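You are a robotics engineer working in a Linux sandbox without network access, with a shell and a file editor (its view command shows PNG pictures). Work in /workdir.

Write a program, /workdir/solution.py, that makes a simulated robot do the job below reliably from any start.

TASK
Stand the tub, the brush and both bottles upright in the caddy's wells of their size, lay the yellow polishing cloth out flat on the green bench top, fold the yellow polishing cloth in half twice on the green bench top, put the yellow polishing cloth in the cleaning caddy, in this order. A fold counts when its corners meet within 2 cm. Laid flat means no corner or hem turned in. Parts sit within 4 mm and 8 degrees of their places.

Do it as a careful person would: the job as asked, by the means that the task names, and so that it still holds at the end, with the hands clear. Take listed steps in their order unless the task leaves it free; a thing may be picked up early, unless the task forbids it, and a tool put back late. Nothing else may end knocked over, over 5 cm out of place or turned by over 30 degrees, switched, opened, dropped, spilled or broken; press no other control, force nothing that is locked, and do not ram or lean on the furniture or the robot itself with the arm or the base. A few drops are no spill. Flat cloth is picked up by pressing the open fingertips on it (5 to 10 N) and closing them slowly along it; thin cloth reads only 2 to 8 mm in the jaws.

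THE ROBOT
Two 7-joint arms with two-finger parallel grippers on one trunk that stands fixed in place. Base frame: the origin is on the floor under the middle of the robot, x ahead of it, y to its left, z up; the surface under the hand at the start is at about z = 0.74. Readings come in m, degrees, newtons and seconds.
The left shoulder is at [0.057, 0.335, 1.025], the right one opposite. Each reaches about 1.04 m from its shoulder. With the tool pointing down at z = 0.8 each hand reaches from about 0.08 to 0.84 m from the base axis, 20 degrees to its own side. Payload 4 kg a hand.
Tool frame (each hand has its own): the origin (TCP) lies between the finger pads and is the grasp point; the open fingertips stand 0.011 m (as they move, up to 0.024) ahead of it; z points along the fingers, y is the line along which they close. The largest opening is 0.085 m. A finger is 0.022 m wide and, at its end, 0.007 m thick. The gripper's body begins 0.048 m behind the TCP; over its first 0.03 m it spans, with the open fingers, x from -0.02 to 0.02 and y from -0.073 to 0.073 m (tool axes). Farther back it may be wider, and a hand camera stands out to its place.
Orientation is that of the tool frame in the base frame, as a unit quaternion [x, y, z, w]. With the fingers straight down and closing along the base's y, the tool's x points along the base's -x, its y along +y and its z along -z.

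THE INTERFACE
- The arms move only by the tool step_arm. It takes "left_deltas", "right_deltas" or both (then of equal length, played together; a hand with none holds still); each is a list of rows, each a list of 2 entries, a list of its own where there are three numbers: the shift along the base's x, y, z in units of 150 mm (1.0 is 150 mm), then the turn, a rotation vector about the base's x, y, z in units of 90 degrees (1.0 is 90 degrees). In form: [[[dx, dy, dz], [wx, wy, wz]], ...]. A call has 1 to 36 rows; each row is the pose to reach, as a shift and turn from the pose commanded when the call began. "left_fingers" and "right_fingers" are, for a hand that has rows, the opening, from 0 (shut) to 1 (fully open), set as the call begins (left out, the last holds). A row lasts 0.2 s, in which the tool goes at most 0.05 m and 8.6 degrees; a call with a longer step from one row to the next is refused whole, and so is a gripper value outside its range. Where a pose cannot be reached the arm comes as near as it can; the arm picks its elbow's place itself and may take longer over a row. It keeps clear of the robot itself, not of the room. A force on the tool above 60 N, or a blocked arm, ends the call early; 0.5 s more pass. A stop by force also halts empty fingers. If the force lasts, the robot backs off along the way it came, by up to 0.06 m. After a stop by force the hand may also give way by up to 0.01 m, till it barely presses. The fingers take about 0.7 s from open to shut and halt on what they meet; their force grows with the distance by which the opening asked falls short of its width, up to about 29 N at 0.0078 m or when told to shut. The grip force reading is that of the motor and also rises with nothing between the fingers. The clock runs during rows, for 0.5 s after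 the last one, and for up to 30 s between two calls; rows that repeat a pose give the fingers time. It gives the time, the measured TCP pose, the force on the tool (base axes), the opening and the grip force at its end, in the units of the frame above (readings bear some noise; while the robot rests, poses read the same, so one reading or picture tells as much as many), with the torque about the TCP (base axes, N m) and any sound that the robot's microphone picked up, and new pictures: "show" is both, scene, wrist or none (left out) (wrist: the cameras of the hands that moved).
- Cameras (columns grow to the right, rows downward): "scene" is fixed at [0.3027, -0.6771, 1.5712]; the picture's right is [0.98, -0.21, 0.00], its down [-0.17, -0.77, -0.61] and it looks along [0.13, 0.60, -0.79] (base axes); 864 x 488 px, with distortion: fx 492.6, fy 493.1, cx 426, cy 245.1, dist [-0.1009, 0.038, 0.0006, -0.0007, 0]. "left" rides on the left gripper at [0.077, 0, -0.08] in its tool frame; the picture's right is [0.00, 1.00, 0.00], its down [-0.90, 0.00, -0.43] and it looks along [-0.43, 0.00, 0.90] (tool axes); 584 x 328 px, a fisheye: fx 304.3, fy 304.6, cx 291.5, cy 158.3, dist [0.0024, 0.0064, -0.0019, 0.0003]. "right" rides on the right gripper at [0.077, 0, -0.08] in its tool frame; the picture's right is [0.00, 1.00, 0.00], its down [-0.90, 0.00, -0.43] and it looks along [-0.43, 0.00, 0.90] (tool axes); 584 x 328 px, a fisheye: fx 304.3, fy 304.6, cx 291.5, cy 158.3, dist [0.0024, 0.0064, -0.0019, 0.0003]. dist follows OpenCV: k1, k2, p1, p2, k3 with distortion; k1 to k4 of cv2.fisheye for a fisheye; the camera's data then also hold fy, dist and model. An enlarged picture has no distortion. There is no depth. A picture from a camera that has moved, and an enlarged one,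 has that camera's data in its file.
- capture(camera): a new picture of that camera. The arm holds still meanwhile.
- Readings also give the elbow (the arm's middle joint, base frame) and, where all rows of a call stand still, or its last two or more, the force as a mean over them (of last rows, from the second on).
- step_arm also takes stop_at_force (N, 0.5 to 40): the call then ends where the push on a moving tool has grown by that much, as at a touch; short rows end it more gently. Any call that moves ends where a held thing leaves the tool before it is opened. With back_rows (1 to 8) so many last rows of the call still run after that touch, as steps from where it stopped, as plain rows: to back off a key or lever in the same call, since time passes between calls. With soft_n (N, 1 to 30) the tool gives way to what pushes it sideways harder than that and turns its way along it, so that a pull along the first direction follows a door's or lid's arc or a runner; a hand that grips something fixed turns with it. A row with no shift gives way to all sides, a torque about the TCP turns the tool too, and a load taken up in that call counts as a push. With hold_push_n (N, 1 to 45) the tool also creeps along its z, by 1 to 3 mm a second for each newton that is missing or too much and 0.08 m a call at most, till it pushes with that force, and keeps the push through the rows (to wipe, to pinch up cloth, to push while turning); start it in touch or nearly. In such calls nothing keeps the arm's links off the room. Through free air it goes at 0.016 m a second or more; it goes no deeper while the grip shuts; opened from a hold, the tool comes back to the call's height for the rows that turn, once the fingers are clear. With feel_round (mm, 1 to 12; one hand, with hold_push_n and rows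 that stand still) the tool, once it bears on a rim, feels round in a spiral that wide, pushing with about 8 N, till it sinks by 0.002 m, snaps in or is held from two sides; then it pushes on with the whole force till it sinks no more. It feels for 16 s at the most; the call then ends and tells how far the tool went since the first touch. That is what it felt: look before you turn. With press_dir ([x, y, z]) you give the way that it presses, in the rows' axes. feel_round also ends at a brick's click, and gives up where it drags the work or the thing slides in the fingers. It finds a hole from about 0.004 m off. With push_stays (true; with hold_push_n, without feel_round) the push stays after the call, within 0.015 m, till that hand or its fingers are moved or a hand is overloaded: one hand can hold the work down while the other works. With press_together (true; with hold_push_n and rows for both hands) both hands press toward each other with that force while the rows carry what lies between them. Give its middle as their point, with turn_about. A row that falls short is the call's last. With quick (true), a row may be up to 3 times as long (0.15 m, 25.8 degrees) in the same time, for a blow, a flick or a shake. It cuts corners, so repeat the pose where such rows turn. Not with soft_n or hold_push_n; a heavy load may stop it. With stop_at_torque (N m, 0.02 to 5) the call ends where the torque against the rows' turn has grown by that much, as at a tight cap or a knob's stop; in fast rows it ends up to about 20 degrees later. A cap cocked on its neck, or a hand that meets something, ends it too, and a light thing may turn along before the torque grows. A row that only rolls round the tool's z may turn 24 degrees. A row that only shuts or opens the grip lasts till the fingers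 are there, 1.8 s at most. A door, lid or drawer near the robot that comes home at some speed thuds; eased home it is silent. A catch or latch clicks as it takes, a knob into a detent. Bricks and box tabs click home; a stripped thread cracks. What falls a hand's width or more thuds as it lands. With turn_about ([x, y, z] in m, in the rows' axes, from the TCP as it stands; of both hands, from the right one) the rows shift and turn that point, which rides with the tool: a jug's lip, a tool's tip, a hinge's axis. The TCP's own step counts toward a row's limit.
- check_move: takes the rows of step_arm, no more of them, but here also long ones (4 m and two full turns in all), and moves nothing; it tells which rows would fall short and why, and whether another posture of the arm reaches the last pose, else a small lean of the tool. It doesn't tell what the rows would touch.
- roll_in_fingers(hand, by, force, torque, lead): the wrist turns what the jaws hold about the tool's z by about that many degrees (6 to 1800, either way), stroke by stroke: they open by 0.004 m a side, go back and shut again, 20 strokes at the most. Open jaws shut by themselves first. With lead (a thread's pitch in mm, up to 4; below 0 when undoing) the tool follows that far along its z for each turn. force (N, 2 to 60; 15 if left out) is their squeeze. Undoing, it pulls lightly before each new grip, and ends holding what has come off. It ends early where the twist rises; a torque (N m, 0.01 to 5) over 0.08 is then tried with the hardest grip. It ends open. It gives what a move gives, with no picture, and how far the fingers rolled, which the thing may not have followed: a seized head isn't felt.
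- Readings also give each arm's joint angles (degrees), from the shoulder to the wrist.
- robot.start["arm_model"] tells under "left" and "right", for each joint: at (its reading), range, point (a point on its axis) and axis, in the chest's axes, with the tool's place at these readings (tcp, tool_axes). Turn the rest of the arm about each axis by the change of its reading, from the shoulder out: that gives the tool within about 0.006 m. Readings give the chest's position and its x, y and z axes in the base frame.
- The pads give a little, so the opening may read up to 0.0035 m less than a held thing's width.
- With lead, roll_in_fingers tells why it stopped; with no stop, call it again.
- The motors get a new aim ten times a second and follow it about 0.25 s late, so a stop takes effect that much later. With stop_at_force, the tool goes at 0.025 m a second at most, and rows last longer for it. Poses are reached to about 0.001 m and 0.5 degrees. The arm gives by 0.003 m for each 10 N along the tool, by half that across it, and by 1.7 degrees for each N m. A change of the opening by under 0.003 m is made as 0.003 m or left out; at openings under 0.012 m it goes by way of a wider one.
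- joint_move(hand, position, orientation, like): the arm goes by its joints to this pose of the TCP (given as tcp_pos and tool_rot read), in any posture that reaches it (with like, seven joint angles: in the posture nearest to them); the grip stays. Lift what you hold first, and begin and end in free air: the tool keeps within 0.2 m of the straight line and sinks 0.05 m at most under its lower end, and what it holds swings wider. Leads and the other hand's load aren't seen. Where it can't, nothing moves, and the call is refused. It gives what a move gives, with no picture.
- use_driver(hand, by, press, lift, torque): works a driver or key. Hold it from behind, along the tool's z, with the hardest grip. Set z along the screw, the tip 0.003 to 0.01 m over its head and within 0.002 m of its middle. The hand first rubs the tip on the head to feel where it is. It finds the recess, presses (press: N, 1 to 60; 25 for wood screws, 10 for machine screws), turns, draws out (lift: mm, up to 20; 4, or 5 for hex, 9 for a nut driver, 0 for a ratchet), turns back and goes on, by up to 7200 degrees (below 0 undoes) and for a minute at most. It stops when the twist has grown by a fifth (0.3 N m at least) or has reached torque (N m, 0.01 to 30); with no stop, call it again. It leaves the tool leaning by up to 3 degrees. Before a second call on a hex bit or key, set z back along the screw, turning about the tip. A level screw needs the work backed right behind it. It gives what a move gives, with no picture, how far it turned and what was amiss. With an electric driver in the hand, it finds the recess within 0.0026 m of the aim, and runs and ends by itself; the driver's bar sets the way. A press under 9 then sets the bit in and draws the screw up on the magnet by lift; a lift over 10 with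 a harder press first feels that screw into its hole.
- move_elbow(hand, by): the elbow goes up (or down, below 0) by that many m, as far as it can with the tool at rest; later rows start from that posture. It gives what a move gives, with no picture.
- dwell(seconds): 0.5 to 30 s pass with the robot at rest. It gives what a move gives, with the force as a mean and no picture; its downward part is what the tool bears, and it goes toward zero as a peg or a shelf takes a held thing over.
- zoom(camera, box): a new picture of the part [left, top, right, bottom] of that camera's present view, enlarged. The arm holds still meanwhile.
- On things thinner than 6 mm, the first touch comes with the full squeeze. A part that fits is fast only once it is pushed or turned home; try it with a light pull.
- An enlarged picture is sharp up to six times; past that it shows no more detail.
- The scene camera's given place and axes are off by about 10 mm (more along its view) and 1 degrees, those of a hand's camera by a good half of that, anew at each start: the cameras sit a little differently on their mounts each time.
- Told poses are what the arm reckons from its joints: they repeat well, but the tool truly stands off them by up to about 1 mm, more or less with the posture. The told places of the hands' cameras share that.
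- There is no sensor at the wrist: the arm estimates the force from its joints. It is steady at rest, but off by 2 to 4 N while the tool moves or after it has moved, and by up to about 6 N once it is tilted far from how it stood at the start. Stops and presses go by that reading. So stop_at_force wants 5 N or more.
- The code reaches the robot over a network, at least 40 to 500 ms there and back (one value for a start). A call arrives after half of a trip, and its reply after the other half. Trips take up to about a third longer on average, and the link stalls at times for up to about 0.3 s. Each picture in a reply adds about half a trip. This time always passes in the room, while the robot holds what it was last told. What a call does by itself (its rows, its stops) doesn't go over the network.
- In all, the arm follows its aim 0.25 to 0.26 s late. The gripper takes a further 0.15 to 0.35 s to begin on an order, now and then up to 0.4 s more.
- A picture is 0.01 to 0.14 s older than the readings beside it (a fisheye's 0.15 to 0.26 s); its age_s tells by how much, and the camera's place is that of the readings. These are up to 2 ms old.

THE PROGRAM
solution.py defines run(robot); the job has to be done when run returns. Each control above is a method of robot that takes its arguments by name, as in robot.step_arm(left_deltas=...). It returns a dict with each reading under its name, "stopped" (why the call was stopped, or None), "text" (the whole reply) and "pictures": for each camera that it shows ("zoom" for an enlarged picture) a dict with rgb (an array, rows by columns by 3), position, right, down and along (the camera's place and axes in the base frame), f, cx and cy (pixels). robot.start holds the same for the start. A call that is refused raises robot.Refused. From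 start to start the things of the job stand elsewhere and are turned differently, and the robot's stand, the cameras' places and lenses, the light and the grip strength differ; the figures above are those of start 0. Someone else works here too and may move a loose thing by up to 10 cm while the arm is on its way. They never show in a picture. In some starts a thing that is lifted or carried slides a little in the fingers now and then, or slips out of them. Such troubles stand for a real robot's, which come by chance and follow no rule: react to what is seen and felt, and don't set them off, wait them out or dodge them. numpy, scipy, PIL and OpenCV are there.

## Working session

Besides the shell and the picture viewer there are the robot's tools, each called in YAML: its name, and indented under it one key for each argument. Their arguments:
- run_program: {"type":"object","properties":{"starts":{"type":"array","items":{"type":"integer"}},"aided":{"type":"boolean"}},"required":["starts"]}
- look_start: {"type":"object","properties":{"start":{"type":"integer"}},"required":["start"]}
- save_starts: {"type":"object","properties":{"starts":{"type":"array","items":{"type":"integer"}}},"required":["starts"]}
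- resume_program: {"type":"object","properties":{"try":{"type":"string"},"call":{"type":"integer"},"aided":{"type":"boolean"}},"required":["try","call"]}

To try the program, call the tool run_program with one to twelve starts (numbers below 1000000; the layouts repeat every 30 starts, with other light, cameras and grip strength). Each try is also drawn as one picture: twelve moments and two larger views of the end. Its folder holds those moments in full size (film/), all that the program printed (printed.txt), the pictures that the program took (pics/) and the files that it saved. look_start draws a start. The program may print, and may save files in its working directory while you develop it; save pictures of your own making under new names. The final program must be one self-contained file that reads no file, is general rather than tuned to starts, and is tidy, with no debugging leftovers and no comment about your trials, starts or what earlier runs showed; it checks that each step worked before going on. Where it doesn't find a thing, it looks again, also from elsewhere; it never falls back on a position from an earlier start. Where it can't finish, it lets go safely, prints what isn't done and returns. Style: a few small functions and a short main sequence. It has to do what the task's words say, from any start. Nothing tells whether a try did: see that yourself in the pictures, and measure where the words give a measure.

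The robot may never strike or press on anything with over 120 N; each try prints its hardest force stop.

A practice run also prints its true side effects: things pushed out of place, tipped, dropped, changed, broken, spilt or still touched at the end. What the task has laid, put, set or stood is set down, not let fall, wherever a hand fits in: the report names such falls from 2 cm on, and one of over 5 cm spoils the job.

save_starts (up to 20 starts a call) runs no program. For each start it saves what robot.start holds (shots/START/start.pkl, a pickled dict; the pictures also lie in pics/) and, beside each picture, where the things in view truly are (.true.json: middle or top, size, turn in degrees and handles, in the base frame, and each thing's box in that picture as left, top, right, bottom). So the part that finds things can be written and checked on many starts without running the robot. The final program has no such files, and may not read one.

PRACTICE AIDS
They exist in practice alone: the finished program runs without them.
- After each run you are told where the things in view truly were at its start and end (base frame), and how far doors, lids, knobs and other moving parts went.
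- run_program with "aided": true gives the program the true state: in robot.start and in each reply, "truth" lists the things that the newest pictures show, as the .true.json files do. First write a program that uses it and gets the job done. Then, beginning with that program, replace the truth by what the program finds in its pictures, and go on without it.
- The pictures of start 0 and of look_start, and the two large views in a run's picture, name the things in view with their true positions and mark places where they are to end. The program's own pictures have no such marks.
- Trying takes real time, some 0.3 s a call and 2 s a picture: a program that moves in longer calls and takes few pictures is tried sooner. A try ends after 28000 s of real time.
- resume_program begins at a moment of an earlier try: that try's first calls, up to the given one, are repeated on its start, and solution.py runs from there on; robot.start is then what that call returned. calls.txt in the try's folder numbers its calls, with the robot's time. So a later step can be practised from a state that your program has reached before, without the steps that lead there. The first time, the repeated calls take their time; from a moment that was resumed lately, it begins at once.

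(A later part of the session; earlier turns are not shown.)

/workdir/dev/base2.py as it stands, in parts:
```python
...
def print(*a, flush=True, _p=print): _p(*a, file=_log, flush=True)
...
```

```bash
cd /workdir && cat dev/top.py dev/crop.py dev/res.sh && ls runs | tail -30 && ls runs/014_start3 runs/014_start3/*/ | head -80
```

```text
import sys,cv2,numpy as np,pickle,os
# usage: top.py out cols size files...  (top view of the bench round the cloth, true corners marked)
def project(p,P):
    q=(np.asarray(P,float)-p['position'])@np.array([p['right'],p['down'],p['along']]).T
    a=q[...,:2]/q[...,2:]; r=np.linalg.norm(a,axis=-1,keepdims=True)+1e-12; k=p.get('dist')
    if k is not None and len(k)==4:
        t=np.arctan(r); a=a/r*t*(1+k[0]*t**2+k[1]*t**4+k[2]*t**6+k[3]*t**8)
    elif k is not None: a=a*(1+k[0]*r**2+k[1]*r**4)
    return a*[p['f'],p.get('fy',p['f'])]+[p['cx'],p['cy']]
if __name__=='__main__':
    out,cols,w=sys.argv[1],int(sys.argv[2]),int(sys.argv[3]); ims=[]
    for f in sys.argv[4:]:
        if not os.path.exists(f): continue
        d=pickle.load(open(f,'rb')); p=d['pic']; th=[t for t in d['truth'] if 'own_corners' in t][0]
        C=np.array(th['own_corners']); B=np.array(th['corners'])[:,:2]; c=(B.max(0)+B.min(0))/2; s=(B.max(0)-B.min(0)).max()+.06
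        g=(np.arange(w)-w/2)/w*s; X,Y=np.meshgrid(c[0]-g,c[1]-g,indexing='ij')
        uv=project(p,np.dstack([X,Y,X*0+.743])).astype(np.float32)
        im=cv2.remap(p['rgb'][:,:,::-1],uv[...,0],uv[...,1],cv2.INTER_CUBIC)
        l=cv2.cvtColor(im,cv2.COLOR_BGR2GRAY).astype(np.float32); im=np.clip(im+1.5*(cv2.GaussianBlur(l,(0,0),1.5)-cv2.GaussianBlur(l,(0,0),10))[...,None],0,255).astype(np.uint8)
        for k,q in enumerate(C):
            u=tuple(int(v) for v in ((c-q[:2])/s*w+w/2)[::-1]); cv2.circle(im,u,2,(255,0,0),-1); cv2.putText(im,str(k),(u[0]+3,u[1]+(12 if k%2 else -3)),0,.4,(255,0,0),1)
        cv2.putText(im,f.split('start')[-1][:-4],(4,14),0,.5,(0,0,255),1); ims.append(im)
    while len(ims)%cols: ims.append(ims[0]*0)
    cv2.imwrite(out,np.vstack([np.hstack(ims[i:i+cols]) for i in range(0,len(ims),cols)]))
import sys,cv2,numpy as np,pickle,os
# usage: crop.py out cols size files...  (crops round the yellow blob)
out,cols,w=sys.argv[1],int(sys.argv[2]),int(sys.argv[3]); ims=[]
for f in sys.argv[4:]:
    if not os.path.exists(f): continue
    d=pickle.load(open(f,'rb')); im=d.get('pic',d)['rgb'][:,:,::-1].copy()
    hsv=cv2.cvtColor(im,cv2.COLOR_BGR2HSV); m=((hsv[...,0]>14)&(hsv[...,0]<33)&(hsv[...,1]>150)&(hsv[...,2]>70)).astype(np.uint8)
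    n,l,st,_=cv2.connectedComponentsWithStats(m)
    if n>1:
        x,y,a,b,_=st[1+np.argmax(st[1:,4])]; s=int(max(a,b)*1.2)+8
        im=cv2.getRectSubPix(im,(s,s),(x+a/2,y+b/2))
    im=cv2.resize(im,(w,w),interpolation=cv2.INTER_AREA if im.shape[0]>w else cv2.INTER_CUBIC)
    cv2.putText(im,f.split('start')[-1][:-4],(4,14),0,.5,(0,0,255),1); ims.append(im)
while len(ims)%cols: ims.append(ims[0]*0)
cv2.imwrite(out,np.vstack([np.hstack(ims[i:i+cols]) for i in range(0,len(ims),cols)]))
#!/bin/bash
for d in $(ls -d runs/$1_start* | sort -t t -k3 -n); do echo "== ${d#*start}"; grep -h "RESULT\|SHORT\|stopped in\|Error" $d/log.txt | grep -v TEXT | sed 's/^RESULT //' | tr -s ' ' | cut -c1-${2:-170}; done
011_start5
011_start6
011_start7
011_start8
011_start9
012_start3
013_start11
013_start13
013_start15
013_start23
013_start24
013_start3
013_start4
013_start5
013_start6
013_start7
013_start8
013_start9
014_start11
014_start13
014_start15
014_start23
014_start24
014_start3
014_start4
014_start5
014_start6
014_start7
014_start8
014_start9
runs/014_start3:
cal_l0.pkl
cal_l1.pkl
cal_l2.pkl
cal_l3.pkl
cal_l4.pkl
cal_lz.pkl
cal_r1.pkl
cal_r2.pkl
cal_r3.pkl
cal_r4.pkl
calls.txt
film
film.png
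fold1.pkl
fold2.pkl
heap.pkl
log.txt
pass1.pkl
pass2.pkl
pass3.pkl
pass4.pkl
pics
printed.txt
solution.py
tray0.pkl
tray1.pkl

runs/014_start3/film/:
00_0s.png
01_21s.png
02_43s.png
03_67s.png
04_80s.png
05_99s.png
06_116s.png
07_143s.png
08_164s.png
09_196s.png
10_224s.png
11_254s.png

runs/014_start3/pics/:
000_left.json
000_left.png
000_right.json
000_right.png
000_scene.json
000_scene.png
005_left.json
005_left.png
007_left.json
007_left.png
010_left.json
010_left.png
012_left.json
012_left.png
016_left.json
016_left.png
017_zoom.json
017_zoom.png
020_left.json
020_left.png
022_left.json
022_left.png
026_right.json
026_right.png
029_right.json
029_right.png
031_right.json
031_right.png
034_right.json
034_right.png
036_right.json
036_right.png
054_right.json
054_right.png
070_right.json
070_right.png
085_right.json
```

```bash
cd /workdir && dev/res.sh 014 150 | grep -v SHORT | grep -v "flat?" ; python3 dev/top.py pics/v.png 5 300 runs/014_start*/fold2.pkl runs/014_start*/end.pkl runs/014_start3/fold1.pkl runs/014_start24/fold1.pkl
```

```text
== 3
(1, 0.04, 0.003, 0.05, 20, 0.025, 10, 4)
heap 0.0024 0.0029
[ 143 t=85.1] stretch stopped in row 4 (left hand): the force on the tool changed by as much as was asked; the commanded pose now lies on the row's li
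span 0.21304347465048148
fold1 (0.0029, 0.0016) [31, -10, 1] [79, -11, -1] 0.783
fold2 (0.0096, 0.0029) 0.3255 [[-3, 181, 3], [-22, 79, 1], [14, -144, -4], [12, -115, -1]] 0.794
== 4
(1, 0.034, -0.005, 0.05, 20, 0.018, 20, 3)
heap 0.0021 0.0
span 0.30273274477832957
[ 214 t=112.5] over stopped in row 19 (left hand): the arm was blocked (hand on the other arm); the commanded pose is now the measured one l: [0.4125 
[ 412 t=181.9] lift stopped in row 3 (right hand): the force on the tool passed its limit at 72 N (the readings are from after the stop) (hand on the 
[ 431 t=185.9] lay stopped in row 14 (left hand): the held thing left the tool; the commanded pose is now the measured one l: [ 0.6977 -0.2162 1.0801]
== 5
(1, 0.034, -0.005, 0.04, 20, 0.035, 10, 4)
heap 0.0015 0.0024
[ 162 t=89.3] stretch stopped in row 8 (right hand): the force on the tool changed by as much as was asked; the commanded pose now lies on the row's l
span 0.25470388620180606
fold1 (0.0029, 0.0029) [3, 4, 0] [3, -2, -1] 0.761
fold2 (0.002, 0.0029) 0.1777 [[-3, -47, 2], [-29, 44, -1], [62, 77, -1], [-30, -75, -1]] 0.778
== 6
(1, 0.04, -0.006, 0.05, 14, 0.025, 20, 4)
heap 0.0026 0.0
span 0.30443952485787623
[ 440 t=179.7] lift stopped in row 2 (left hand): the arm was blocked (hand on the other arm); the commanded pose is now the measured one l: [ 0.2945 
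== 7
(1, 0.034, -0.005, 0.06, 20, 0.035, 20, 4)
heap 0.0007 0.0
[ 130 t=88.0] lift stopped in row 14 (left hand): the held thing left the tool; the commanded pose is now the measured one l: [ 0.4921 -0.0924 1.0857]
span 0.2912944636082041
[ 250 t=125.1] lift stopped in row 7 (right hand): the force on the tool passed its limit at 60 N (the readings are from after the stop) (hand on the 
[ 301 t=132.9] down stopped in row 3 (right hand): the force on the tool passed its limit at 63 N (the readings are from after the stop) (hand on the 
[ 353 t=150.6] over stopped in row 20 (left hand): the arm was blocked (hand on the other arm); the commanded pose is now the measured one l: [ 0.4126
[ 504 t=196.8] lift stopped in row 3 (left hand): the force on the tool passed its limit at 68 N (the readings are from after the stop) (hand on the o
[ 519 t=200.2] lay stopped in row 10 (right hand): the held thing left the tool; the commanded pose is now the measured one l: [ 0.5876 -0.1571 0.9907
[ 575 t=216.4] up stopped in row 3 (left hand): the held thing left the tool; the commanded pose is now the measured one l: [ 0.5442 -0.1565 0.8411] [
== 8
(-1, 0.04, 0.003, 0.05, 20, 0.025, 20, 1)
heap 0.0024 0.0024
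[ 163 t=88.5] stretch stopped in row 4 (right hand): the force on the tool changed by as much as was asked; the commanded pose now lies on the row's l
span 0.21063007681960083
fold1 (0.0027, 0.0027) [3, -1, 2] [7, -5, 2] 0.755
fold2 (0.0052, 0.0024) 0.0358 [[11, 8, -5], [-21, -8, -5], [-1, -5, 8], [11, 4, 2]] 0.772
end (0.0036, 0.0092) 0.0932 [[-3, 19, -2], [-25, -37, -5], [-1, -18, 1], [29, 38, 7]] 0.778
== 9
(-1, 0.034, -0.005, 0.05, 28, 0.035, 20, 1)
heap 0.0007 0.0019
[ 157 t=89.9] stretch stopped in row 8 (left hand): the force on the tool changed by as much as was asked; the commanded pose now lies on the row's li
span 0.25632891262475954
[ 178 t=94.6] lay stopped in row 16 (left hand): the held thing left the tool; the commanded pose is now the measured one l: [ 0.5559 -0.066 0.9371] [
fold1 (0.003, 0.003) [2, -5, 1] [11, -8, 10] 0.756
fold2 (0.003, 0.0022) 0.1656 [[38, 85, -3], [-41, -56, -3], [-30, -66, -3], [34, 36, 8]] 0.773
== 11
(-1, 0.04, -0.006, 0.04, 20, 0.018, 10, 1)
heap 0.0024 0.0029
[ 138 t=88.2] stretch stopped in row 5 (left hand): the force on the tool changed by as much as was asked; the commanded pose now lies on the row's li
span 0.22359563910497154
fold1 (0.0024, 0.0024) [-1, -3, 2] [9, -3, 6] 0.755
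fold2 (0.0036, 0.0032) 0.0263 [[2, 0, -3], [-14, -3, -3], [1, -4, 5], [10, 6, 3]] 0.761
end (0.0043, 0.0024) 0.0944 [[1, 28, -2], [-17, -36, -2], [-8, -40, -2], [25, 48, 7]] 0.777
== 13
(-1, 0.034, -0.005, 0.06, 14, 0.018, 10, 3)
heap 0.0007 0.0028
[ 143 t=86.9] lift stopped in row 10 (left hand): the held thing left the tool; the commanded pose is now the measured one l: [ 0.5021 -0.1264 1.0054]
span 0.2498119102771364
[ 224 t=111.2] over stopped in row 29 (right hand): the force on the tool passed its limit at 60 N (the readings are from after the stop) (hand on the
[ 242 t=121.0] down stopped in row 3 (left hand): the arm was blocked (hand on the other arm); the commanded pose is now the measured one l: [ 0.4086 
[ 430 t=180.6] lay stopped in row 26 (left hand): the arm was blocked (hand on the other arm); the commanded pose is now the measured one l: [ 0.6225 
== 15
(1, 0.04, 0.003, 0.04, 28, 0.025, 20, 4)
heap 0.003 0.0022
[ 160 t=91.5] stretch stopped in row 4 (left hand): the force on the tool changed by as much as was asked; the commanded pose now lies on the row's li
span 0.21288552300098224
== 23
(1, 0.04, -0.006, 0.06, 20, 0.035, 10, 4)
heap 0.0024 0.0021
[ 179 t=89.3] stretch stopped in row 7 (left hand): the force on the tool changed by as much as was asked; the commanded pose now lies on the row's li
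span 0.23896496774040357
fold1 (0.0024, 0.0028) [2, 4, 0] [3, 2, -5] 0.754
fold2 (0.0028, 0.0101) 0.1105 [[-15, -44, -2], [25, 59, -2], [10, 21, 5], [-19, -35, 0]] 0.775
== 24
(1, 0.04, -0.006, 0.05, 20, 0.025, 10, 4)
heap 0.0024 0.0016
[ 143 t=88.0] stretch stopped in row 6 (right hand): the force on the tool changed by as much as was asked; the commanded pose now lies on the row's l
span 0.22529480639016372
fold1 (0.0028, 0.0024) [1, 3, 0] [2, 4, -1] 0.751
fold2 (0.004, 0.006) 0.0195 [[-13, -4, 1], [2, 5, -1], [7, 0, -1], [5, -2, 2]] 0.762
[ 544 t=198.3] step stopped in row 3 (left hand): the held thing left the tool; the commanded pose is now the measured one l: [ 0.3651 -0.1796 0.743 ]
end (0.0044, 0.0068) 0.0171 [[-12, -2, 0], [1, 6, -1], [5, -3, -1], [4, -2, 3]] 0.763
```

View /workdir/pics/v.png

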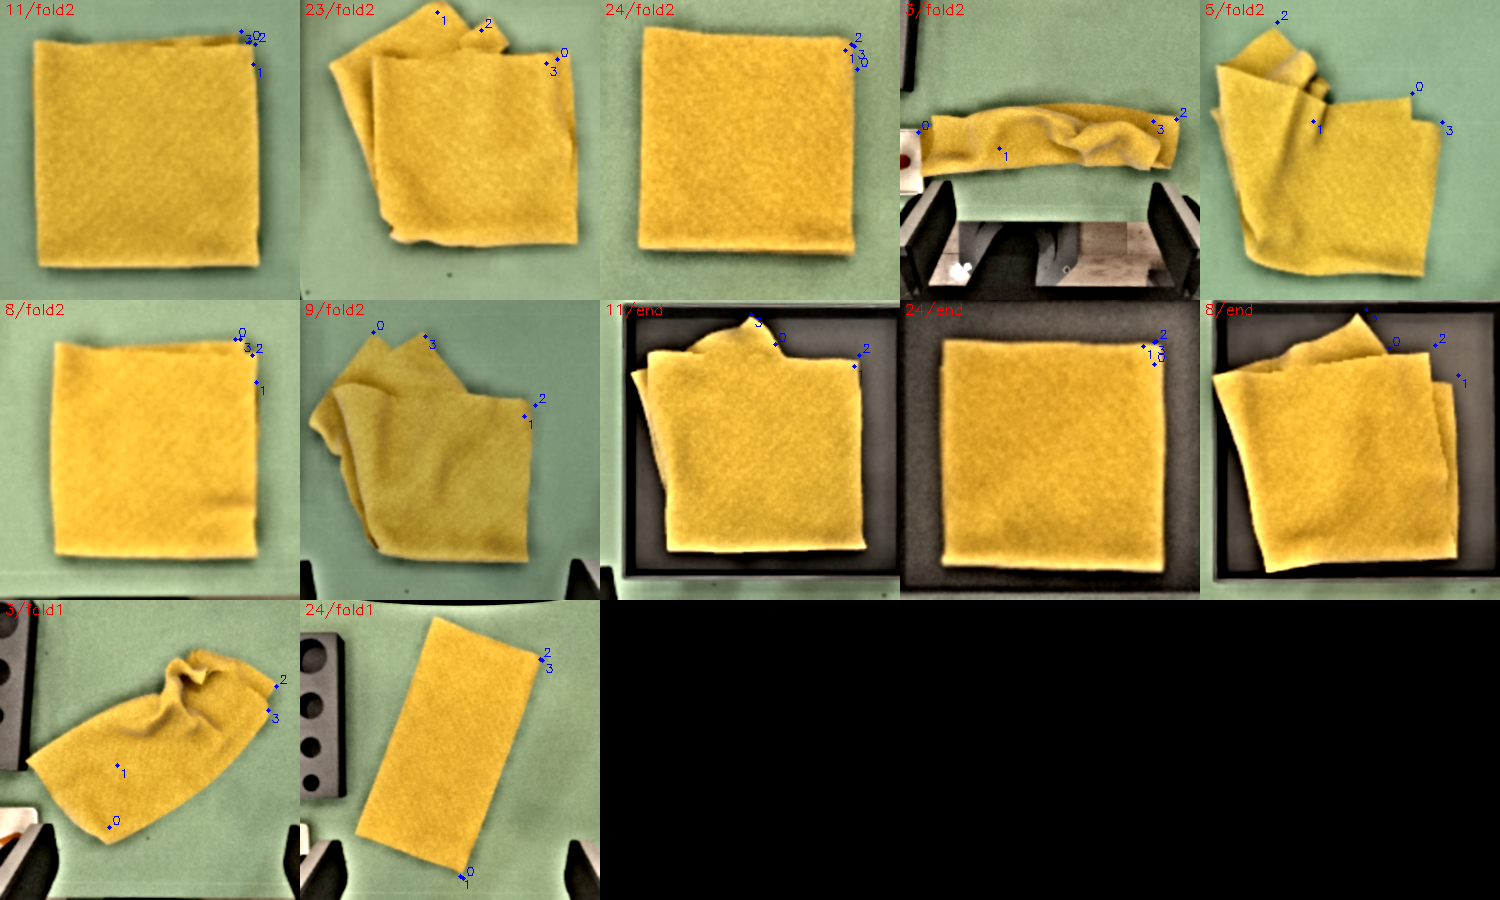

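```bash
cd /workdir && for b in 009 010 011 013; do echo "#### $b"; for d in $(ls -d runs/${b}_start* 2>/dev/null); do echo "${d#*start}: $(grep -h 'RESULT' $d/log.txt | grep -v 'flat?\|span\|heap' | sed 's/^RESULT //' | tr -s ' ' | cut -c1-110 | tr '\n' '|')"; done; done; grep -n "fold2" -B12 dev/e10.py | sed -n 1,40p
```

```text
#### 009
3: pass1 0.68|pass2 {'name': 'yellow polishing cloth', 'centre': [0.69, -0.303, 0.755], 'corners': [[0.56, -0.323, 0.743], [|
5: pass1 0.72|
6: pass1 0.85|pass2 {'name': 'yellow polishing cloth', 'centre': [0.465, -0.171, 0.742], 'corners': [[0.324, -0.011, 0.742],|fold1 (0.032, -0.002, 0.778, 0.08) [ 0.007 -0.005] [0. 0.008]|fold2 [ 0.0058 0.044 0.0158 0.04 0.0038 0.049 -0.0252 -0.133 ]|end [ 0.0142 -0.0507 0.0312 0.0673 0.0563 0.0413 -0.1017 -0.0577] {'name': 'yellow polishing cloth', 'centre':|
7: pass1 0.8|pass2 {'name': 'yellow polishing cloth', 'centre': [0.447, -0.197, 0.742], 'corners': [[0.327, -0.341, 0.752],|
8: pass1 0.86|pass2 {'name': 'yellow polishing cloth', 'centre': [0.516, -0.188, 0.742], 'corners': [[0.369, -0.028, 0.756],|fold1 (0.04, -0.006, 0.778, 0.06) [-0.004 -0.003] [-0.002 0.003]|fold2 [ 0.0037 -0.011 0.0007 -0.011 -0.0093 0.013 0.0047 0.009 ]|end [ 0.0175 -0.0208 0.0105 0.0182 -0.0005 -0.0158 -0.0275 0.0182] {'name': 'yellow polishing cloth', 'centre'|
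9: pass1 0.8|pass2 {'name': 'yellow polishing cloth', 'centre': [0.517, -0.35, 0.749], 'corners': [[0.325, -0.361, 0.751], |
#### 010
8: 
#### 011
11: pass1 0.87|pass2 (45, 0.04, 0.0, 0, 0, 0.04) 0.95 0.756 [0.741 0.741 0.741 0.741]|fold1 0.04 [-0.001 -0.005 0. ] [-0.017 0.006 0.012] 0.76|fold2 0.04 [ 0.0365 0.0575 0.0045 -0.0045 0.0335 0.0025 -0.0335 -0.0535 -0.0035 0.0015 -0.0375 -0.0035] 0.797|end [ 0.0578 0.1227 -0.004 -0.0072 -0.0232 -0.012 -0.0423 -0.0612 0.013 -0.0082 -0.0383 0.003 ] 0.788|
13: pass1 0.85|pass2 (45, 0.04, -0.004, 0, 0, 0.05) 0.99 0.751 [0.741 0.743 0.741 0.741]|fold1 0.05 [ 0.002 -0.003 0.001] [-0.003 0.001 0.008] 0.755|fold2 0.05 [ 0.0092 -0.0075 -0.0015 0.0022 0.0095 -0.0025 -0.0188 0.0015 -0.0025 0.0072 -0.0035 0.0065] 0.769|end [ 0.003 -0.0067 -0.001 0.001 0.0033 -0.002 -0.006 0.0053 -0.004 0.002 -0.0017 0.007 ] 0.777|
15: pass1 0.82|pass2 (90, 0.036, 0.005, 0, 1, 0.04) 0.42 0.767 [0.741 0.745 0.755 0.741]|
23: pass1 0.78|pass2 (0, 0.045, 0.005, 0, 1, 0.06) 0.87 0.762 [0.741 0.741 0.741 0.741]|
24: pass1 0.86|pass2 (45, 0.04, 0, 1, 0, 0.05) 0.96 0.758 [0.741 0.742 0.741 0.741]|fold1 0.05 [ 0.017 -0.035 0. ] [0.011 0.007 0. ] 0.756|fold2 0.05 [ 0.0325 0.1125 0.0005 -0.0225 0.0915 -0.0005 -0.0155 -0.1105 0.0005 0.0055 -0.0935 -0.0005] 0.776|end [ 0.0108 0.08 -0.012 -0.0353 0.067 -0.012 -0.0002 -0.09 0.012 0.0248 -0.057 0.012 ] 0.79|
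3: pass1 0.88|pass2 (0, 0.04, -0.006, 1, 0, 0.04) 0.99 0.755 [0.755 0.744 0.741 0.753]|fold1 0.04 [ 0.007 -0.001 0.013] [-0.001 0.004 -0.001] 0.754|fold2 0.04 [ 0.0168 0.026 -0.0005 0.0178 0.024 0.0015 -0.0112 -0.029 -0.0005 -0.0232 -0.021 -0.0005] 0.769|end [ 0.0062 0.082 -0.0085 0.0343 0.045 0.0115 -0.0478 -0.124 0.0125 0.0072 -0.003 -0.0155] 0.785|
4: pass1 0.83|pass2 (90, 0.045, 0.005, 0, 1, 0.05) 0.96 0.757 [0.741 0.745 0.741 0.741]|fold1 0.05 [-0.008 0.312 0.004] [-0.008 -0.298 0. ] 0.754|fold2 0.05 [ 0.0048 0.0828 0. -0.0032 0.0828 0. -0.0292 -0.0872 0. 0.0278 -0.0782 0. ] 0.781|end [-0.0353 0.0855 0.006 0.0028 0.0445 0.017 0.0038 -0.0675 -0.01 0.0288 -0.0625 -0.013 ] 0.804|
5: pass1 0.83|pass2 (0, 0.036, -0.004, 0, 0, 0.05) 0.87 0.765 [0.741 0.741 0.741 0.759]|
6: pass1 0.85|pass2 (0, 0.04, -0.008, 0, 0, 0.06) 0.98 0.749 [0.741 0.741 0.741 0.741]|fold1 0.06 [ 0.005 -0.02 0. ] [ 0.003 -0.007 0.001] 0.757|fold2 0.06 [ 0.036 0.033 0.003 -0.015 0.07 -0.003 -0.026 -0.056 0.001 0.005 -0.047 -0.001] 0.77|end [ 0.0813 -0.0008 -0.0212 -0.0447 0.0973 -0.0092 -0.0298 -0.0487 0.0178 -0.0068 -0.0477 0.0128] 0.796|
7: pass1 0.83|pass2 (90, 0.036, -0.004, 0, 0, 0.04) 0.88 0.76 [0.741 0.741 0.741 0.741]|
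8: pass1 0.84|pass2 (90, 0.04, -0.008, 0, 0, 0.05) 0.89 0.761 [0.741 0.744 0.741 0.741]|
9: pass1 0.87|pass2 (90, 0.036, -0.004, 1, 0, 0.06) 0.81 0.76 [0.743 0.749 0.741 0.743]|
#### 013
11: (-1, 2, 'a', 0.07, 4, 0)|
13: (-1, 3, 'a', 0.031, 7, 0)|fold1 (0.0024, 0.0024) [-0.001 -0.023 0. ] [ 0.002 -0.003 0.002] 0.766|fold2 (0.0032, 0.0021) 0.1136 [ 0.007 0.017 0.0035 0.02 0.055 0.0045 -0.014 -0.053 -0.0045 -0.013 -0.019 -0.00|
15: (-1, 3, 's', 0.04, 7, 4)|fold1 (0.003, 0.003) [ 0.002 0.001 -0.001] [-0.001 0.032 0. ] 0.761|fold2 (0.0037, 0.0019) 0.146 [ 0.041 0.0542 0.002 0.013 0.0242 0.002 -0.056 -0.0547 -0.002 0.002 -0.0238 -0.00|
23: (-1, 0, 's', 0.04, 7, 8)|fold1 (0.0028, 0.0028) [ 0. -0.006 0.007] [-0.006 -0.004 0.004] 0.754|fold2 (0.0032, 0.0024) 0.0583 [ 0.028 0.018 0.0015 -0.015 -0.001 -0.0005 -0.022 -0.012 0.0005 0.009 -0.005 -0.|
24: (1, 3, 's', 0.05, 7, 4)|fold1 (0.0024, 0.0032) [-0.007 0.005 0. ] [-0.036 0.033 0. ] 0.755|fold2 (0.0028, 0.0) 0.0693 [ 0.0022 -0.024 -0.0032 -0.0068 0.04 -0.0032 0.0232 0.011 -0.0032 -0.0188 -0.027 0.|
3: (1, 0, 'a', 0.07, 7, 0)|fold1 (0.0029, 0.0029) [ 0.007 -0.035 0. ] [ 0.005 -0.002 0. ] 0.759|fold2 (0.0036, 0.004) 0.0287 [ 0.0175 0.0025 0.0035 -0.0055 0.0045 -0.0015 -0.0035 0.0015 -0.0005 -0.0085 -0.0|end (0.0053, 0.004) 0.0415 [ 0.0205 0.0035 0.007 -0.0045 0.0085 -0.002 -0.0185 -0.0065 -0.003 0.0025 -0.0055 -|
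4: (1, 1, 'a', 0.05, 20, 0)|fold1 (0.0028, 0.0024) [ 0.004 -0.005 0.002] [ 0.02 -0.024 0. ] 0.756|fold2 (0.0024, 0.0053) 0.0274 [ 0.0072 -0.0008 -0.001 -0.0048 0.0132 0.002 0.0112 -0.0088 -0.001 -0.0138 -0.00|end (0.0038, 0.0038) 0.0341 [ 0.0142 0.0035 0.0018 -0.0038 0.0185 -0.0002 -0.0028 -0.0155 -0.0022 -0.0078 -0.0|
5: (1, 1, 'a', 0.08, 12, 0)|fold1 (0.0029, 0.0029) [-0.007 0.003 -0.002] [-0.005 0.012 -0.009] 0.758|fold2 (0.0024, 0.0035) 0.024 [ 0.0138 0.0085 -0.0003 -0.0032 -0.0055 -0.0003 -0.0012 -0.0045 0.0007 -0.0092 0.|end (0.0024, 0.0024) 0.0409 [ 0.024 0.0075 -0.0012 -0.006 0.0155 0.0018 -0.004 -0.0155 -0.0012 -0.014 -0.0075 |
6: (1, 2, 's', 0.04, 7, 0)|
7: (1, 3, 's', 0.04, 7, 4)|fold1 (0.0029, 0.0029) [ 0.005 -0.002 0.002] [ 0.015 -0.016 0.001] 0.756|fold2 (0.0029, 0.0) 0.0991 [-0.0327 0.0085 -0.001 0.0123 0.0035 -0.001 0.0573 0.0095 0.003 -0.0367 -0.0215 -0.|
8: (-1, 0, 's', 0.05, 7, 0)|
9: (-1, 1, 's', 0.05, 7, 4)|
60-        if not is_flat(r): return
61-    C = C[:, :2]; o = np.argsort(C[:, 0]); a, b = C[o[:2]].mean(0), C[o[2:]].mean(0); u = nrm(b - a); hd = angle(u)
62-    pinch(r, {'left': (a + u * .014, hd), 'right': (b - u * .014, hd)}, .04); g = r.gap('left'), r.gap('right')
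63-    drape(r, (xn + .155, ye - .085), (0, 1), .05, 20, 'f1', turn=-hd)
64-    C3 = look(r, 'fold1', xn + .155, ye - .16, 1.17); C = C3[:, :2]
65-    print('RESULT fold1', g, C3[o[0]] - C3[o[1]], C3[o[2]] - C3[o[3]], r.cloth['top_z'])
66-    a, b = C[o[:2]].mean(0), C[o[2:]].mean(0); u = nrm(b - a); v = perp(u); m = (a + b) / 2; hd = angle(u)
67-    if kind == 'a': pinch(r, {'left': (m + v * .138, hd + 90), 'right': (m + v * .012, hd - 90)}, {'left': .04, 'right': fgap}, push)
68-    else: pinch(r, {'left': (m + v * .138, hd + 90), 'right': (m + v * (fgap / 2 - .007) + u * .013, hd)}, {'left': .04, 'right': fgap}, push, {'right': v * lean})
69-    g = r.gap('left'), r.gap('right')
70-    r.shift(HANDS, [0, 0, .025]); r.pic('right', 'f2held')
71-    drape(r, (xn + .05, ye - .16), (-1, 0), .06, 20, 'f2', .758, turn=-hd)
72:    C3 = look(r, 'fold2', xn + .12, ye - .16, 1.1); C = C3[:, :2]
73:    print('RESULT fold2', g, spread(C3), (C3 - C3.mean(0)).ravel(), r.cloth['top_z'])
```

```bash
cd /workdir && for s in 8 11 24 5 9 23; do echo "== $s"; grep -h "\] press\|\] shut\|\] held\|\] step" runs/014_start$s/log.txt | tail -n 12 | sed 's/\[ *[0-9]* t=/[/; s/ \+/ /g' | python3 -c "
import sys,re
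for l in sys.stdin:
    tag=l.split('] ')[1].split()[0]; m=re.findall(r'([lr]): \[ ?([-\d.]+) ([-\d.]+) ([-\d.]+) ?\] \[([^\]]*)\] F\[([^\]]*)\] gap ([\d.]+) gf ([\d.]+)',l)
    print(l[:8],tag,*[f'| {a[0]} z {a[3]} lean {a[4].split()[1:]} F {a[5]} gap {a[6]} gf {a[7]}' for a in m])
" | tail -n 9; done 2>&1 | cut -c1-200; cat runs/014_start24/calls.txt | sed -n 95,110p | cut -c1-200
```

```text
== 8
[139.7]  press | l z 0.7398 lean ['0.', '0.'] F -1.3, 4.4, 5.5 gap 0.0404 gf 0.5 | r z 0.7405 lean ['-0.', '-0.'] F -0.9, 0.8, 3.9 gap 0.0404 gf 0.1
[145.4]  shut | l z 0.7414 lean ['0.', '-0.'] F -0.6, 3.8, 6.8 gap 0.0027 gf 9.9 | r z 0.742 lean ['0.', '0.'] F 0.0, 0.2, 7.8 gap 0.0027 gf 13.9
[146.2]  held | l z 0.7486 lean ['0.', '-0.'] F 0.3, 1.4, 1.1 gap 0.0027 gf 10.0 | r z 0.7516 lean ['-0.', '0.'] F 0.2, 0.3, 0.7 gap 0.0027 gf 13.0
[172.2]  press | l z 0.7382 lean ['-0.', '-0.'] F -2.2, 3.4, 16.8 gap 0.0508 gf 3.0 | r z 0.7392 lean ['0.', '0.'] F -3.3, -0.7, 19.7 gap 0.0512 gf 4.0
[177.9]  shut | l z 0.7416 lean ['0.', '-1.'] F -1.9, 0.4, 20.3 gap 0.006 gf 7.6 | r z 0.7429 lean ['1.', '0.'] F 0.3, -0.5, 18.6 gap 0.0024 gf 38.5
[178.7]  held | l z 0.7417 lean ['-0.', '-0.'] F 0.2, 0.6, 5.4 gap 0.0052 gf 4.5 | r z 0.7448 lean ['0.', '-0.'] F 0.6, 1.4, 2.2 gap 0.0024 gf 38.4
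[200.8]  press | l z 0.7398 lean ['1.', '-0.'] F 3.8, 2.1, 14.3 gap 0.0356 gf 3.8 | r z 0.7431 lean ['0.', '-0.'] F 3.2, -2.3, 16.5 gap 0.0348 gf 2.8
[202.5]  shut | l z 0.7425 lean ['1.', '-1.'] F 3.1, -1.8, 20.0 gap 0.0036 gf 38.6 | r z 0.7445 lean ['1.', '0.'] F 2.9, -0.2, 18.2 gap 0.01 gf 38.3
[203.3]  held | l z 0.7442 lean ['0.', '-0.'] F 0.9, 0.0, 3.8 gap 0.0036 gf 39.4 | r z 0.7492 lean ['-0.', '0.'] F 0.8, 0.8, 2.1 gap 0.0092 gf 38.5
== 11
[134.8]  press | l z 0.7397 lean ['0.', '0.'] F -2.2, 0.7, 8.3 gap 0.0408 gf 1.1 | r z 0.7399 lean ['0.', '0.'] F -1.3, 1.4, 8.4 gap 0.0408 gf 1.4
[136.2]  shut | l z 0.7415 lean ['0.', '0.'] F -0.1, -1.0, 6.3 gap 0.0024 gf 23.2 | r z 0.7416 lean ['0.', '0.'] F 0.2, 0.3, 6.7 gap 0.0024 gf 22.8
[137.0]  held | l z 0.7488 lean ['0.', '0.'] F 0.0, -0.5, -1.2 gap 0.0024 gf 22.8 | r z 0.7499 lean ['-0.', '0.'] F -1.3, 0.7, -0.7 gap 0.0024 gf 23.0
[162.5]  press | l z 0.7393 lean ['1.', '-0.'] F -1.9, 2.2, 17.1 gap 0.0428 gf 3.4 | r z 0.7398 lean ['0.', '0.'] F -1.8, -0.4, 18.5 gap 0.0432 gf 4.1
[168.2]  shut | l z 0.7418 lean ['1.', '-1.'] F -2.3, 0.3, 19.2 gap 0.0036 gf 22.6 | r z 0.7425 lean ['0.', '0.'] F -1.3, 1.5, 19.4 gap 0.006 gf 7.6
[169.5]  held | l z 0.7419 lean ['0.', '-0.'] F -1.0, -2.8, 2.7 gap 0.0036 gf 22.8 | r z 0.7432 lean ['0.', '0.'] F 0.3, 3.3, 0.8 gap 0.0032 gf 22.8
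[191.8]  press | l z 0.742 lean ['0.', '0.'] F 0.7, 1.2, 10.0 gap 0.0281 gf 1.0 | r z 0.7429 lean ['1.', '-0.'] F -0.6, -1.0, 8.5 gap 0.0281 gf 2.2
[193.2]  shut | l z 0.7431 lean ['0.', '0.'] F 0.2, 1.2, 9.7 gap 0.0056 gf 22.6 | r z 0.7436 lean ['0.', '-0.'] F -4.0, 2.1, 10.8 gap 0.0024 gf 22.8
[194.0]  held | l z 0.7498 lean ['0.', '0.'] F 0.4, 0.6, -1.6 gap 0.0043 gf 22.8 | r z 0.7509 lean ['-0.', '-0.'] F -1.3, -0.9, -0.7 gap 0.0024 gf 22.6
== 24
[166.7]  press | l z 0.7379 lean ['0.', '-1.'] F -2.5, 3.2, 16.6 gap 0.0516 gf 3.6 | r z 0.7389 lean ['0.', '0.'] F -2.0, 0.3, 18.1 gap 0.0516 gf 3.8
[169.6]  shut | l z 0.7416 lean ['0.', '-1.'] F -1.8, 0.7, 19.8 gap 0.004 gf 23.0 | r z 0.7424 lean ['1.', '-0.'] F -0.7, 0.2, 19.6 gap 0.0068 gf 20.5
[170.4]  held | l z 0.7416 lean ['0.', '-1.'] F 0.1, -2.2, 5.2 gap 0.004 gf 22.6 | r z 0.7452 lean ['0.', '0.'] F 1.7, 1.4, 2.2 gap 0.006 gf 18.2
[193.7]  press | l z 0.7409 lean ['0.', '-0.'] F -0.8, -0.6, 7.2 gap 0.0348 gf 1.1 | r z 0.7428 lean ['0.', '-0.'] F -1.7, -0.4, 6.6 gap 0.0348 gf 0.4
[194.8]  step | l z 0.7419 lean ['0.', '-0.'] F 0.3, 1.6, 10.1 gap 0.0256 gf 0.8 | r z 0.7435 lean ['1.', '-0.'] F -0.1, 1.2, 9.2 gap 0.0256 gf 1.0
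[196.5]  step | l z 0.7423 lean ['0.', '-0.'] F -0.9, 1.4, 12.0 gap 0.0164 gf 1.2 | r z 0.744 lean ['1.', '0.'] F -0.8, -0.8, 13.1 gap 0.018 gf 2.3
[198.3]  step | l z 0.743 lean ['0.', '-0.'] F 0.0, -0.8, 2.4 gap 0.012 gf 1.0 | r z 0.7451 lean ['0.', '-0.'] F 0.1, -0.6, 4.4 gap 0.0092 gf 3.0
[199.5]  shut | l z 0.7427 lean ['1.', '-1.'] F -0.9, 0.1, 6.9 gap 0.0064 gf 9.0 | r z 0.7446 lean ['0.', '-0.'] F -0.3, -0.7, 8.0 gap 0.0068 gf 20.4
[200.8]  held | l z 0.7512 lean ['1.', '-0.'] F -0.4, 0.3, 0.3 gap 0.0044 gf 22.6 | r z 0.7547 lean ['0.', '-0.'] F 0.2, 2.1, 0.0 gap 0.0068 gf 18.7
== 5
[111.5]  press | l z 0.7391 lean ['0.', '0.'] F -1.3, -1.1, 6.1 gap 0.0407 gf 1.3 | r z 0.7398 lean ['0.', '0.'] F 0.3, -0.9, 7.4 gap 0.04 gf 0.8
[113.0]  shut | l z 0.7412 lean ['1.', '-0.'] F 1.3, -1.2, 6.9 gap 0.0024 gf 43.6 | r z 0.7413 lean ['0.', '0.'] F 2.6, -1.8, 6.8 gap 0.0024 gf 43.4
[113.9]  held | l z 0.748 lean ['0.', '0.'] F -0.6, -0.8, -2.5 gap 0.0024 gf 42.6 | r z 0.7501 lean ['-0.', '0.'] F 1.0, -0.2, -2.2 gap 0.0024 gf 43.4
[139.4]  press | l z 0.7399 lean ['0.', '-0.'] F 0.1, 1.1, 7.7 gap 0.0405 gf 1.3 | r z 0.7396 lean ['0.', '0.'] F -2.7, 0.0, 9.2 gap 0.0407 gf 1.1
[145.1]  shut | l z 0.7413 lean ['0.', '0.'] F 0.7, 0.0, 7.0 gap 0.0029 gf 7.7 | r z 0.7417 lean ['0.', '-0.'] F 1.0, 0.2, 7.3 gap 0.0029 gf 7.8
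[146.0]  held | l z 0.7475 lean ['0.', '0.'] F 3.2, 0.0, -0.6 gap 0.0029 gf 6.9 | r z 0.7495 lean ['0.', '-0.'] F 0.0, -1.3, -2.5 gap 0.0029 gf 7.8
[173.2]  press | l z 0.7406 lean ['0.', '-1.'] F 0.5, -0.5, 14.6 gap 0.0337 gf 0.1 | r z 0.7405 lean ['-0.', '0.'] F -3.4, -2.4, 22.0 gap 0.0411 gf 4.9
[178.8]  shut | l z 0.7419 lean ['0.', '-1.'] F 0.4, -1.6, 19.7 gap 0.004 gf 8.5 | r z 0.7426 lean ['1.', '0.'] F 0.3, 0.5, 20.6 gap 0.0035 gf 11.4
[180.6]  held | l z 0.7419 lean ['0.', '-1.'] F 1.4, -2.9, 6.1 gap 0.002 gf 43.0 | r z 0.7433 lean ['-0.', '0.'] F 2.3, 2.4, -0.9 gap 0.0029 gf 7.6
== 9
[113.4]  press | l z 0.7418 lean ['-0.', '0.'] F 1.3, -1.5, 3.5 gap 0.04 gf 0.1 | r z 0.7402 lean ['-0.', '-0.'] F -1.4, 0.0, 7.1 gap 0.04 gf 1.5
[115.2]  shut | l z 0.7422 lean ['-0.', '0.'] F -0.1, -1.1, 6.4 gap 0.0022 gf 35.0 | r z 0.7419 lean ['0.', '-0.'] F -0.5, -0.6, 6.7 gap 0.0022 gf 35.0
[116.1]  held | l z 0.7511 lean ['-0.', '0.'] F 1.1, -1.5, -0.4 gap 0.0022 gf 34.7 | r z 0.7493 lean ['-0.', '-0.'] F -0.5, 0.7, -2.4 gap 0.0022 gf 34.8
[143.1]  press | l z 0.7403 lean ['-0.', '-0.'] F -1.8, -0.6, 7.8 gap 0.0407 gf 1.5 | r z 0.7403 lean ['0.', '0.'] F 1.2, 0.8, 7.0 gap 0.0403 gf 1.1
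[148.7]  shut | l z 0.7417 lean ['0.', '-0.'] F 1.8, -1.2, 8.1 gap 0.0033 gf 4.6 | r z 0.7418 lean ['-0.', '0.'] F 0.5, 0.4, 8.1 gap 0.003 gf 4.1
[149.5]  held | l z 0.7483 lean ['-0.', '-0.'] F 0.5, -1.1, 0.0 gap 0.003 gf 3.6 | r z 0.7492 lean ['-0.', '0.'] F 0.5, 1.0, -3.2 gap 0.003 gf 4.8
[174.1]  press | l z 0.7382 lean ['-0.', '-0.'] F -2.8, 6.0, 23.8 gap 0.0522 gf 6.4 | r z 0.7388 lean ['-0.', '0.'] F -2.6, -3.4, 27.6 gap 0.0525 gf 7.9
[179.7]  shut | l z 0.7421 lean ['1.', '-1.'] F -1.5, 1.5, 27.6 gap 0.0033 gf 7.1 | r z 0.7425 lean ['0.', '0.'] F -0.9, 0.8, 26.9 gap 0.0059 gf 13.4
[181.0]  held | l z 0.7421 lean ['0.', '-0.'] F 1.4, -1.8, 11.5 gap 0.003 gf 5.8 | r z 0.7431 lean ['0.', '0.'] F 2.3, 1.5, 4.7 gap 0.0022 gf 34.7
== 23
[111.7]  press | l z 0.74 lean ['-0.', '0.'] F 0.5, 1.7, 4.2 gap 0.0403 gf 0.0 | r z 0.7396 lean ['1.', '-0.'] F 0.2, -0.5, 7.2 gap 0.0409 gf 1.1
[113.4]  shut | l z 0.7412 lean ['0.', '-0.'] F 1.7, -0.1, 6.5 gap 0.0024 gf 42.7 | r z 0.7417 lean ['1.', '-0.'] F 1.3, -0.3, 6.8 gap 0.0024 gf 43.0
[114.2]  held | l z 0.7497 lean ['-0.', '0.'] F -0.1, -1.0, 0.3 gap 0.0024 gf 42.5 | r z 0.75 lean ['0.', '-1.'] F -0.6, 1.4, 0.0 gap 0.0024 gf 42.6
[139.8]  press | l z 0.74 lean ['0.', '0.'] F -1.2, 0.1, 5.5 gap 0.0403 gf 0.7 | r z 0.7403 lean ['0.', '0.'] F -1.9, -0.1, 6.1 gap 0.0409 gf 0.9
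[145.4]  shut | l z 0.7418 lean ['-0.', '0.'] F -0.5, 1.0, 7.3 gap 0.0024 gf 12.5 | r z 0.7419 lean ['1.', '0.'] F 0.9, 0.4, 7.4 gap 0.0028 gf 9.0
[146.2]  held | l z 0.7502 lean ['-0.', '0.'] F 0.4, 0.1, -0.6 gap 0.0024 gf 12.7 | r z 0.7506 lean ['0.', '0.'] F 0.5, 0.3, 0.9 gap 0.0028 gf 8.5
[169.9]  press | l z 0.7369 lean ['0.', '0.'] F -1.6, 2.6, 18.7 gap 0.0595 gf 5.3 | r z 0.7369 lean ['0.', '0.'] F -1.9, -2.0, 19.7 gap 0.0616 gf 6.2
[175.6]  shut | l z 0.7421 lean ['0.', '-0.'] F 0.1, -0.5, 20.2 gap 0.0063 gf 7.0 | r z 0.7429 lean ['0.', '1.'] F -2.2, 1.4, 19.1 gap 0.0105 gf 40.1
[176.9]  held | l z 0.743 lean ['0.', '-0.'] F 0.6, -1.2, 1.8 gap 0.0028 gf 42.6 | r z 0.7442 lean ['0.', '0.'] F 0.1, 1.7, 0.2 gap 0.0101 gf 38.2
```

```bash
cd /workdir && python3 - <<'E'
import pickle,cv2,numpy as np,os
ims=[]
for s in (7,24,15,23,3,4,5,13):
    f=f'runs/013_start{s}/f2held.pkl'
    d=pickle.load(open(f,'rb')); im=d['pic']['rgb'][100:328,150:434,::-1].copy(); im=cv2.resize(im,None,fx=1.3,fy=1.3,interpolation=cv2.INTER_CUBIC)
    cv2.putText(im,str(s),(4,14),0,.5,(0,0,255),1); ims.append(im)
    th=[t for t in d['truth'] if 'own_corners' in t]; d0=pickle.load(open(f'runs/013_start{s}/fold1.pkl','rb')); t0=[t for t in d0['truth'] if 'own_corners' in t][0]
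    print(s, ((np.array(th[0]['own_corners'])-t0['own_corners'])*1000).round().astype(int).tolist(), d['state']['left_finger_gap'], d['state']['right_finger_gap'], d['state']['left_gripper_force'],d['state']['right_gripper_force'])
cv2.imwrite('pics/v.png',np.vstack([np.hstack(ims[:4]),np.hstack(ims[4:])]))
E
```

```text
7 [[5, 25, 0], [-2, 9, 0], [-5, 13, -1], [7, 25, 0]] 0.0029 0.0 3.8 23.0
24 [[10, 23, 0], [-5, 14, 0], [-5, 18, 0], [10, 25, 2]] 0.0028 0.0 3.5 18.4
15 [[-12, 14, 0], [6, 7, 0], [28, -5, -1], [-15, 11, 0]] 0.0037 0.0019 23.4 22.4
23 [[-14, 1, 0], [14, 8, 0], [14, 9, 0], [-14, 2, 0]] 0.0032 0.0024 42.8 43.1
3 [[15, -3, 0], [-43, -12, 0], [-45, -13, 0], [24, -6, 0]] 0.0036 0.004 3.8 26.9
4 [[21, -5, 0], [-25, -9, 0], [-28, -9, 0], [32, -6, 1]] 0.0021 0.0053 13.4 7.2
5 [[34, -17, 0], [-43, -33, 0], [-46, -18, -8], [39, -16, 0]] 0.0024 0.0035 43.2 42.4
13 [[-23, 16, 0], [10, 11, 0], [22, 3, 0], [-25, 19, 0]] 0.0032 0.0021 23.0 23.2
```

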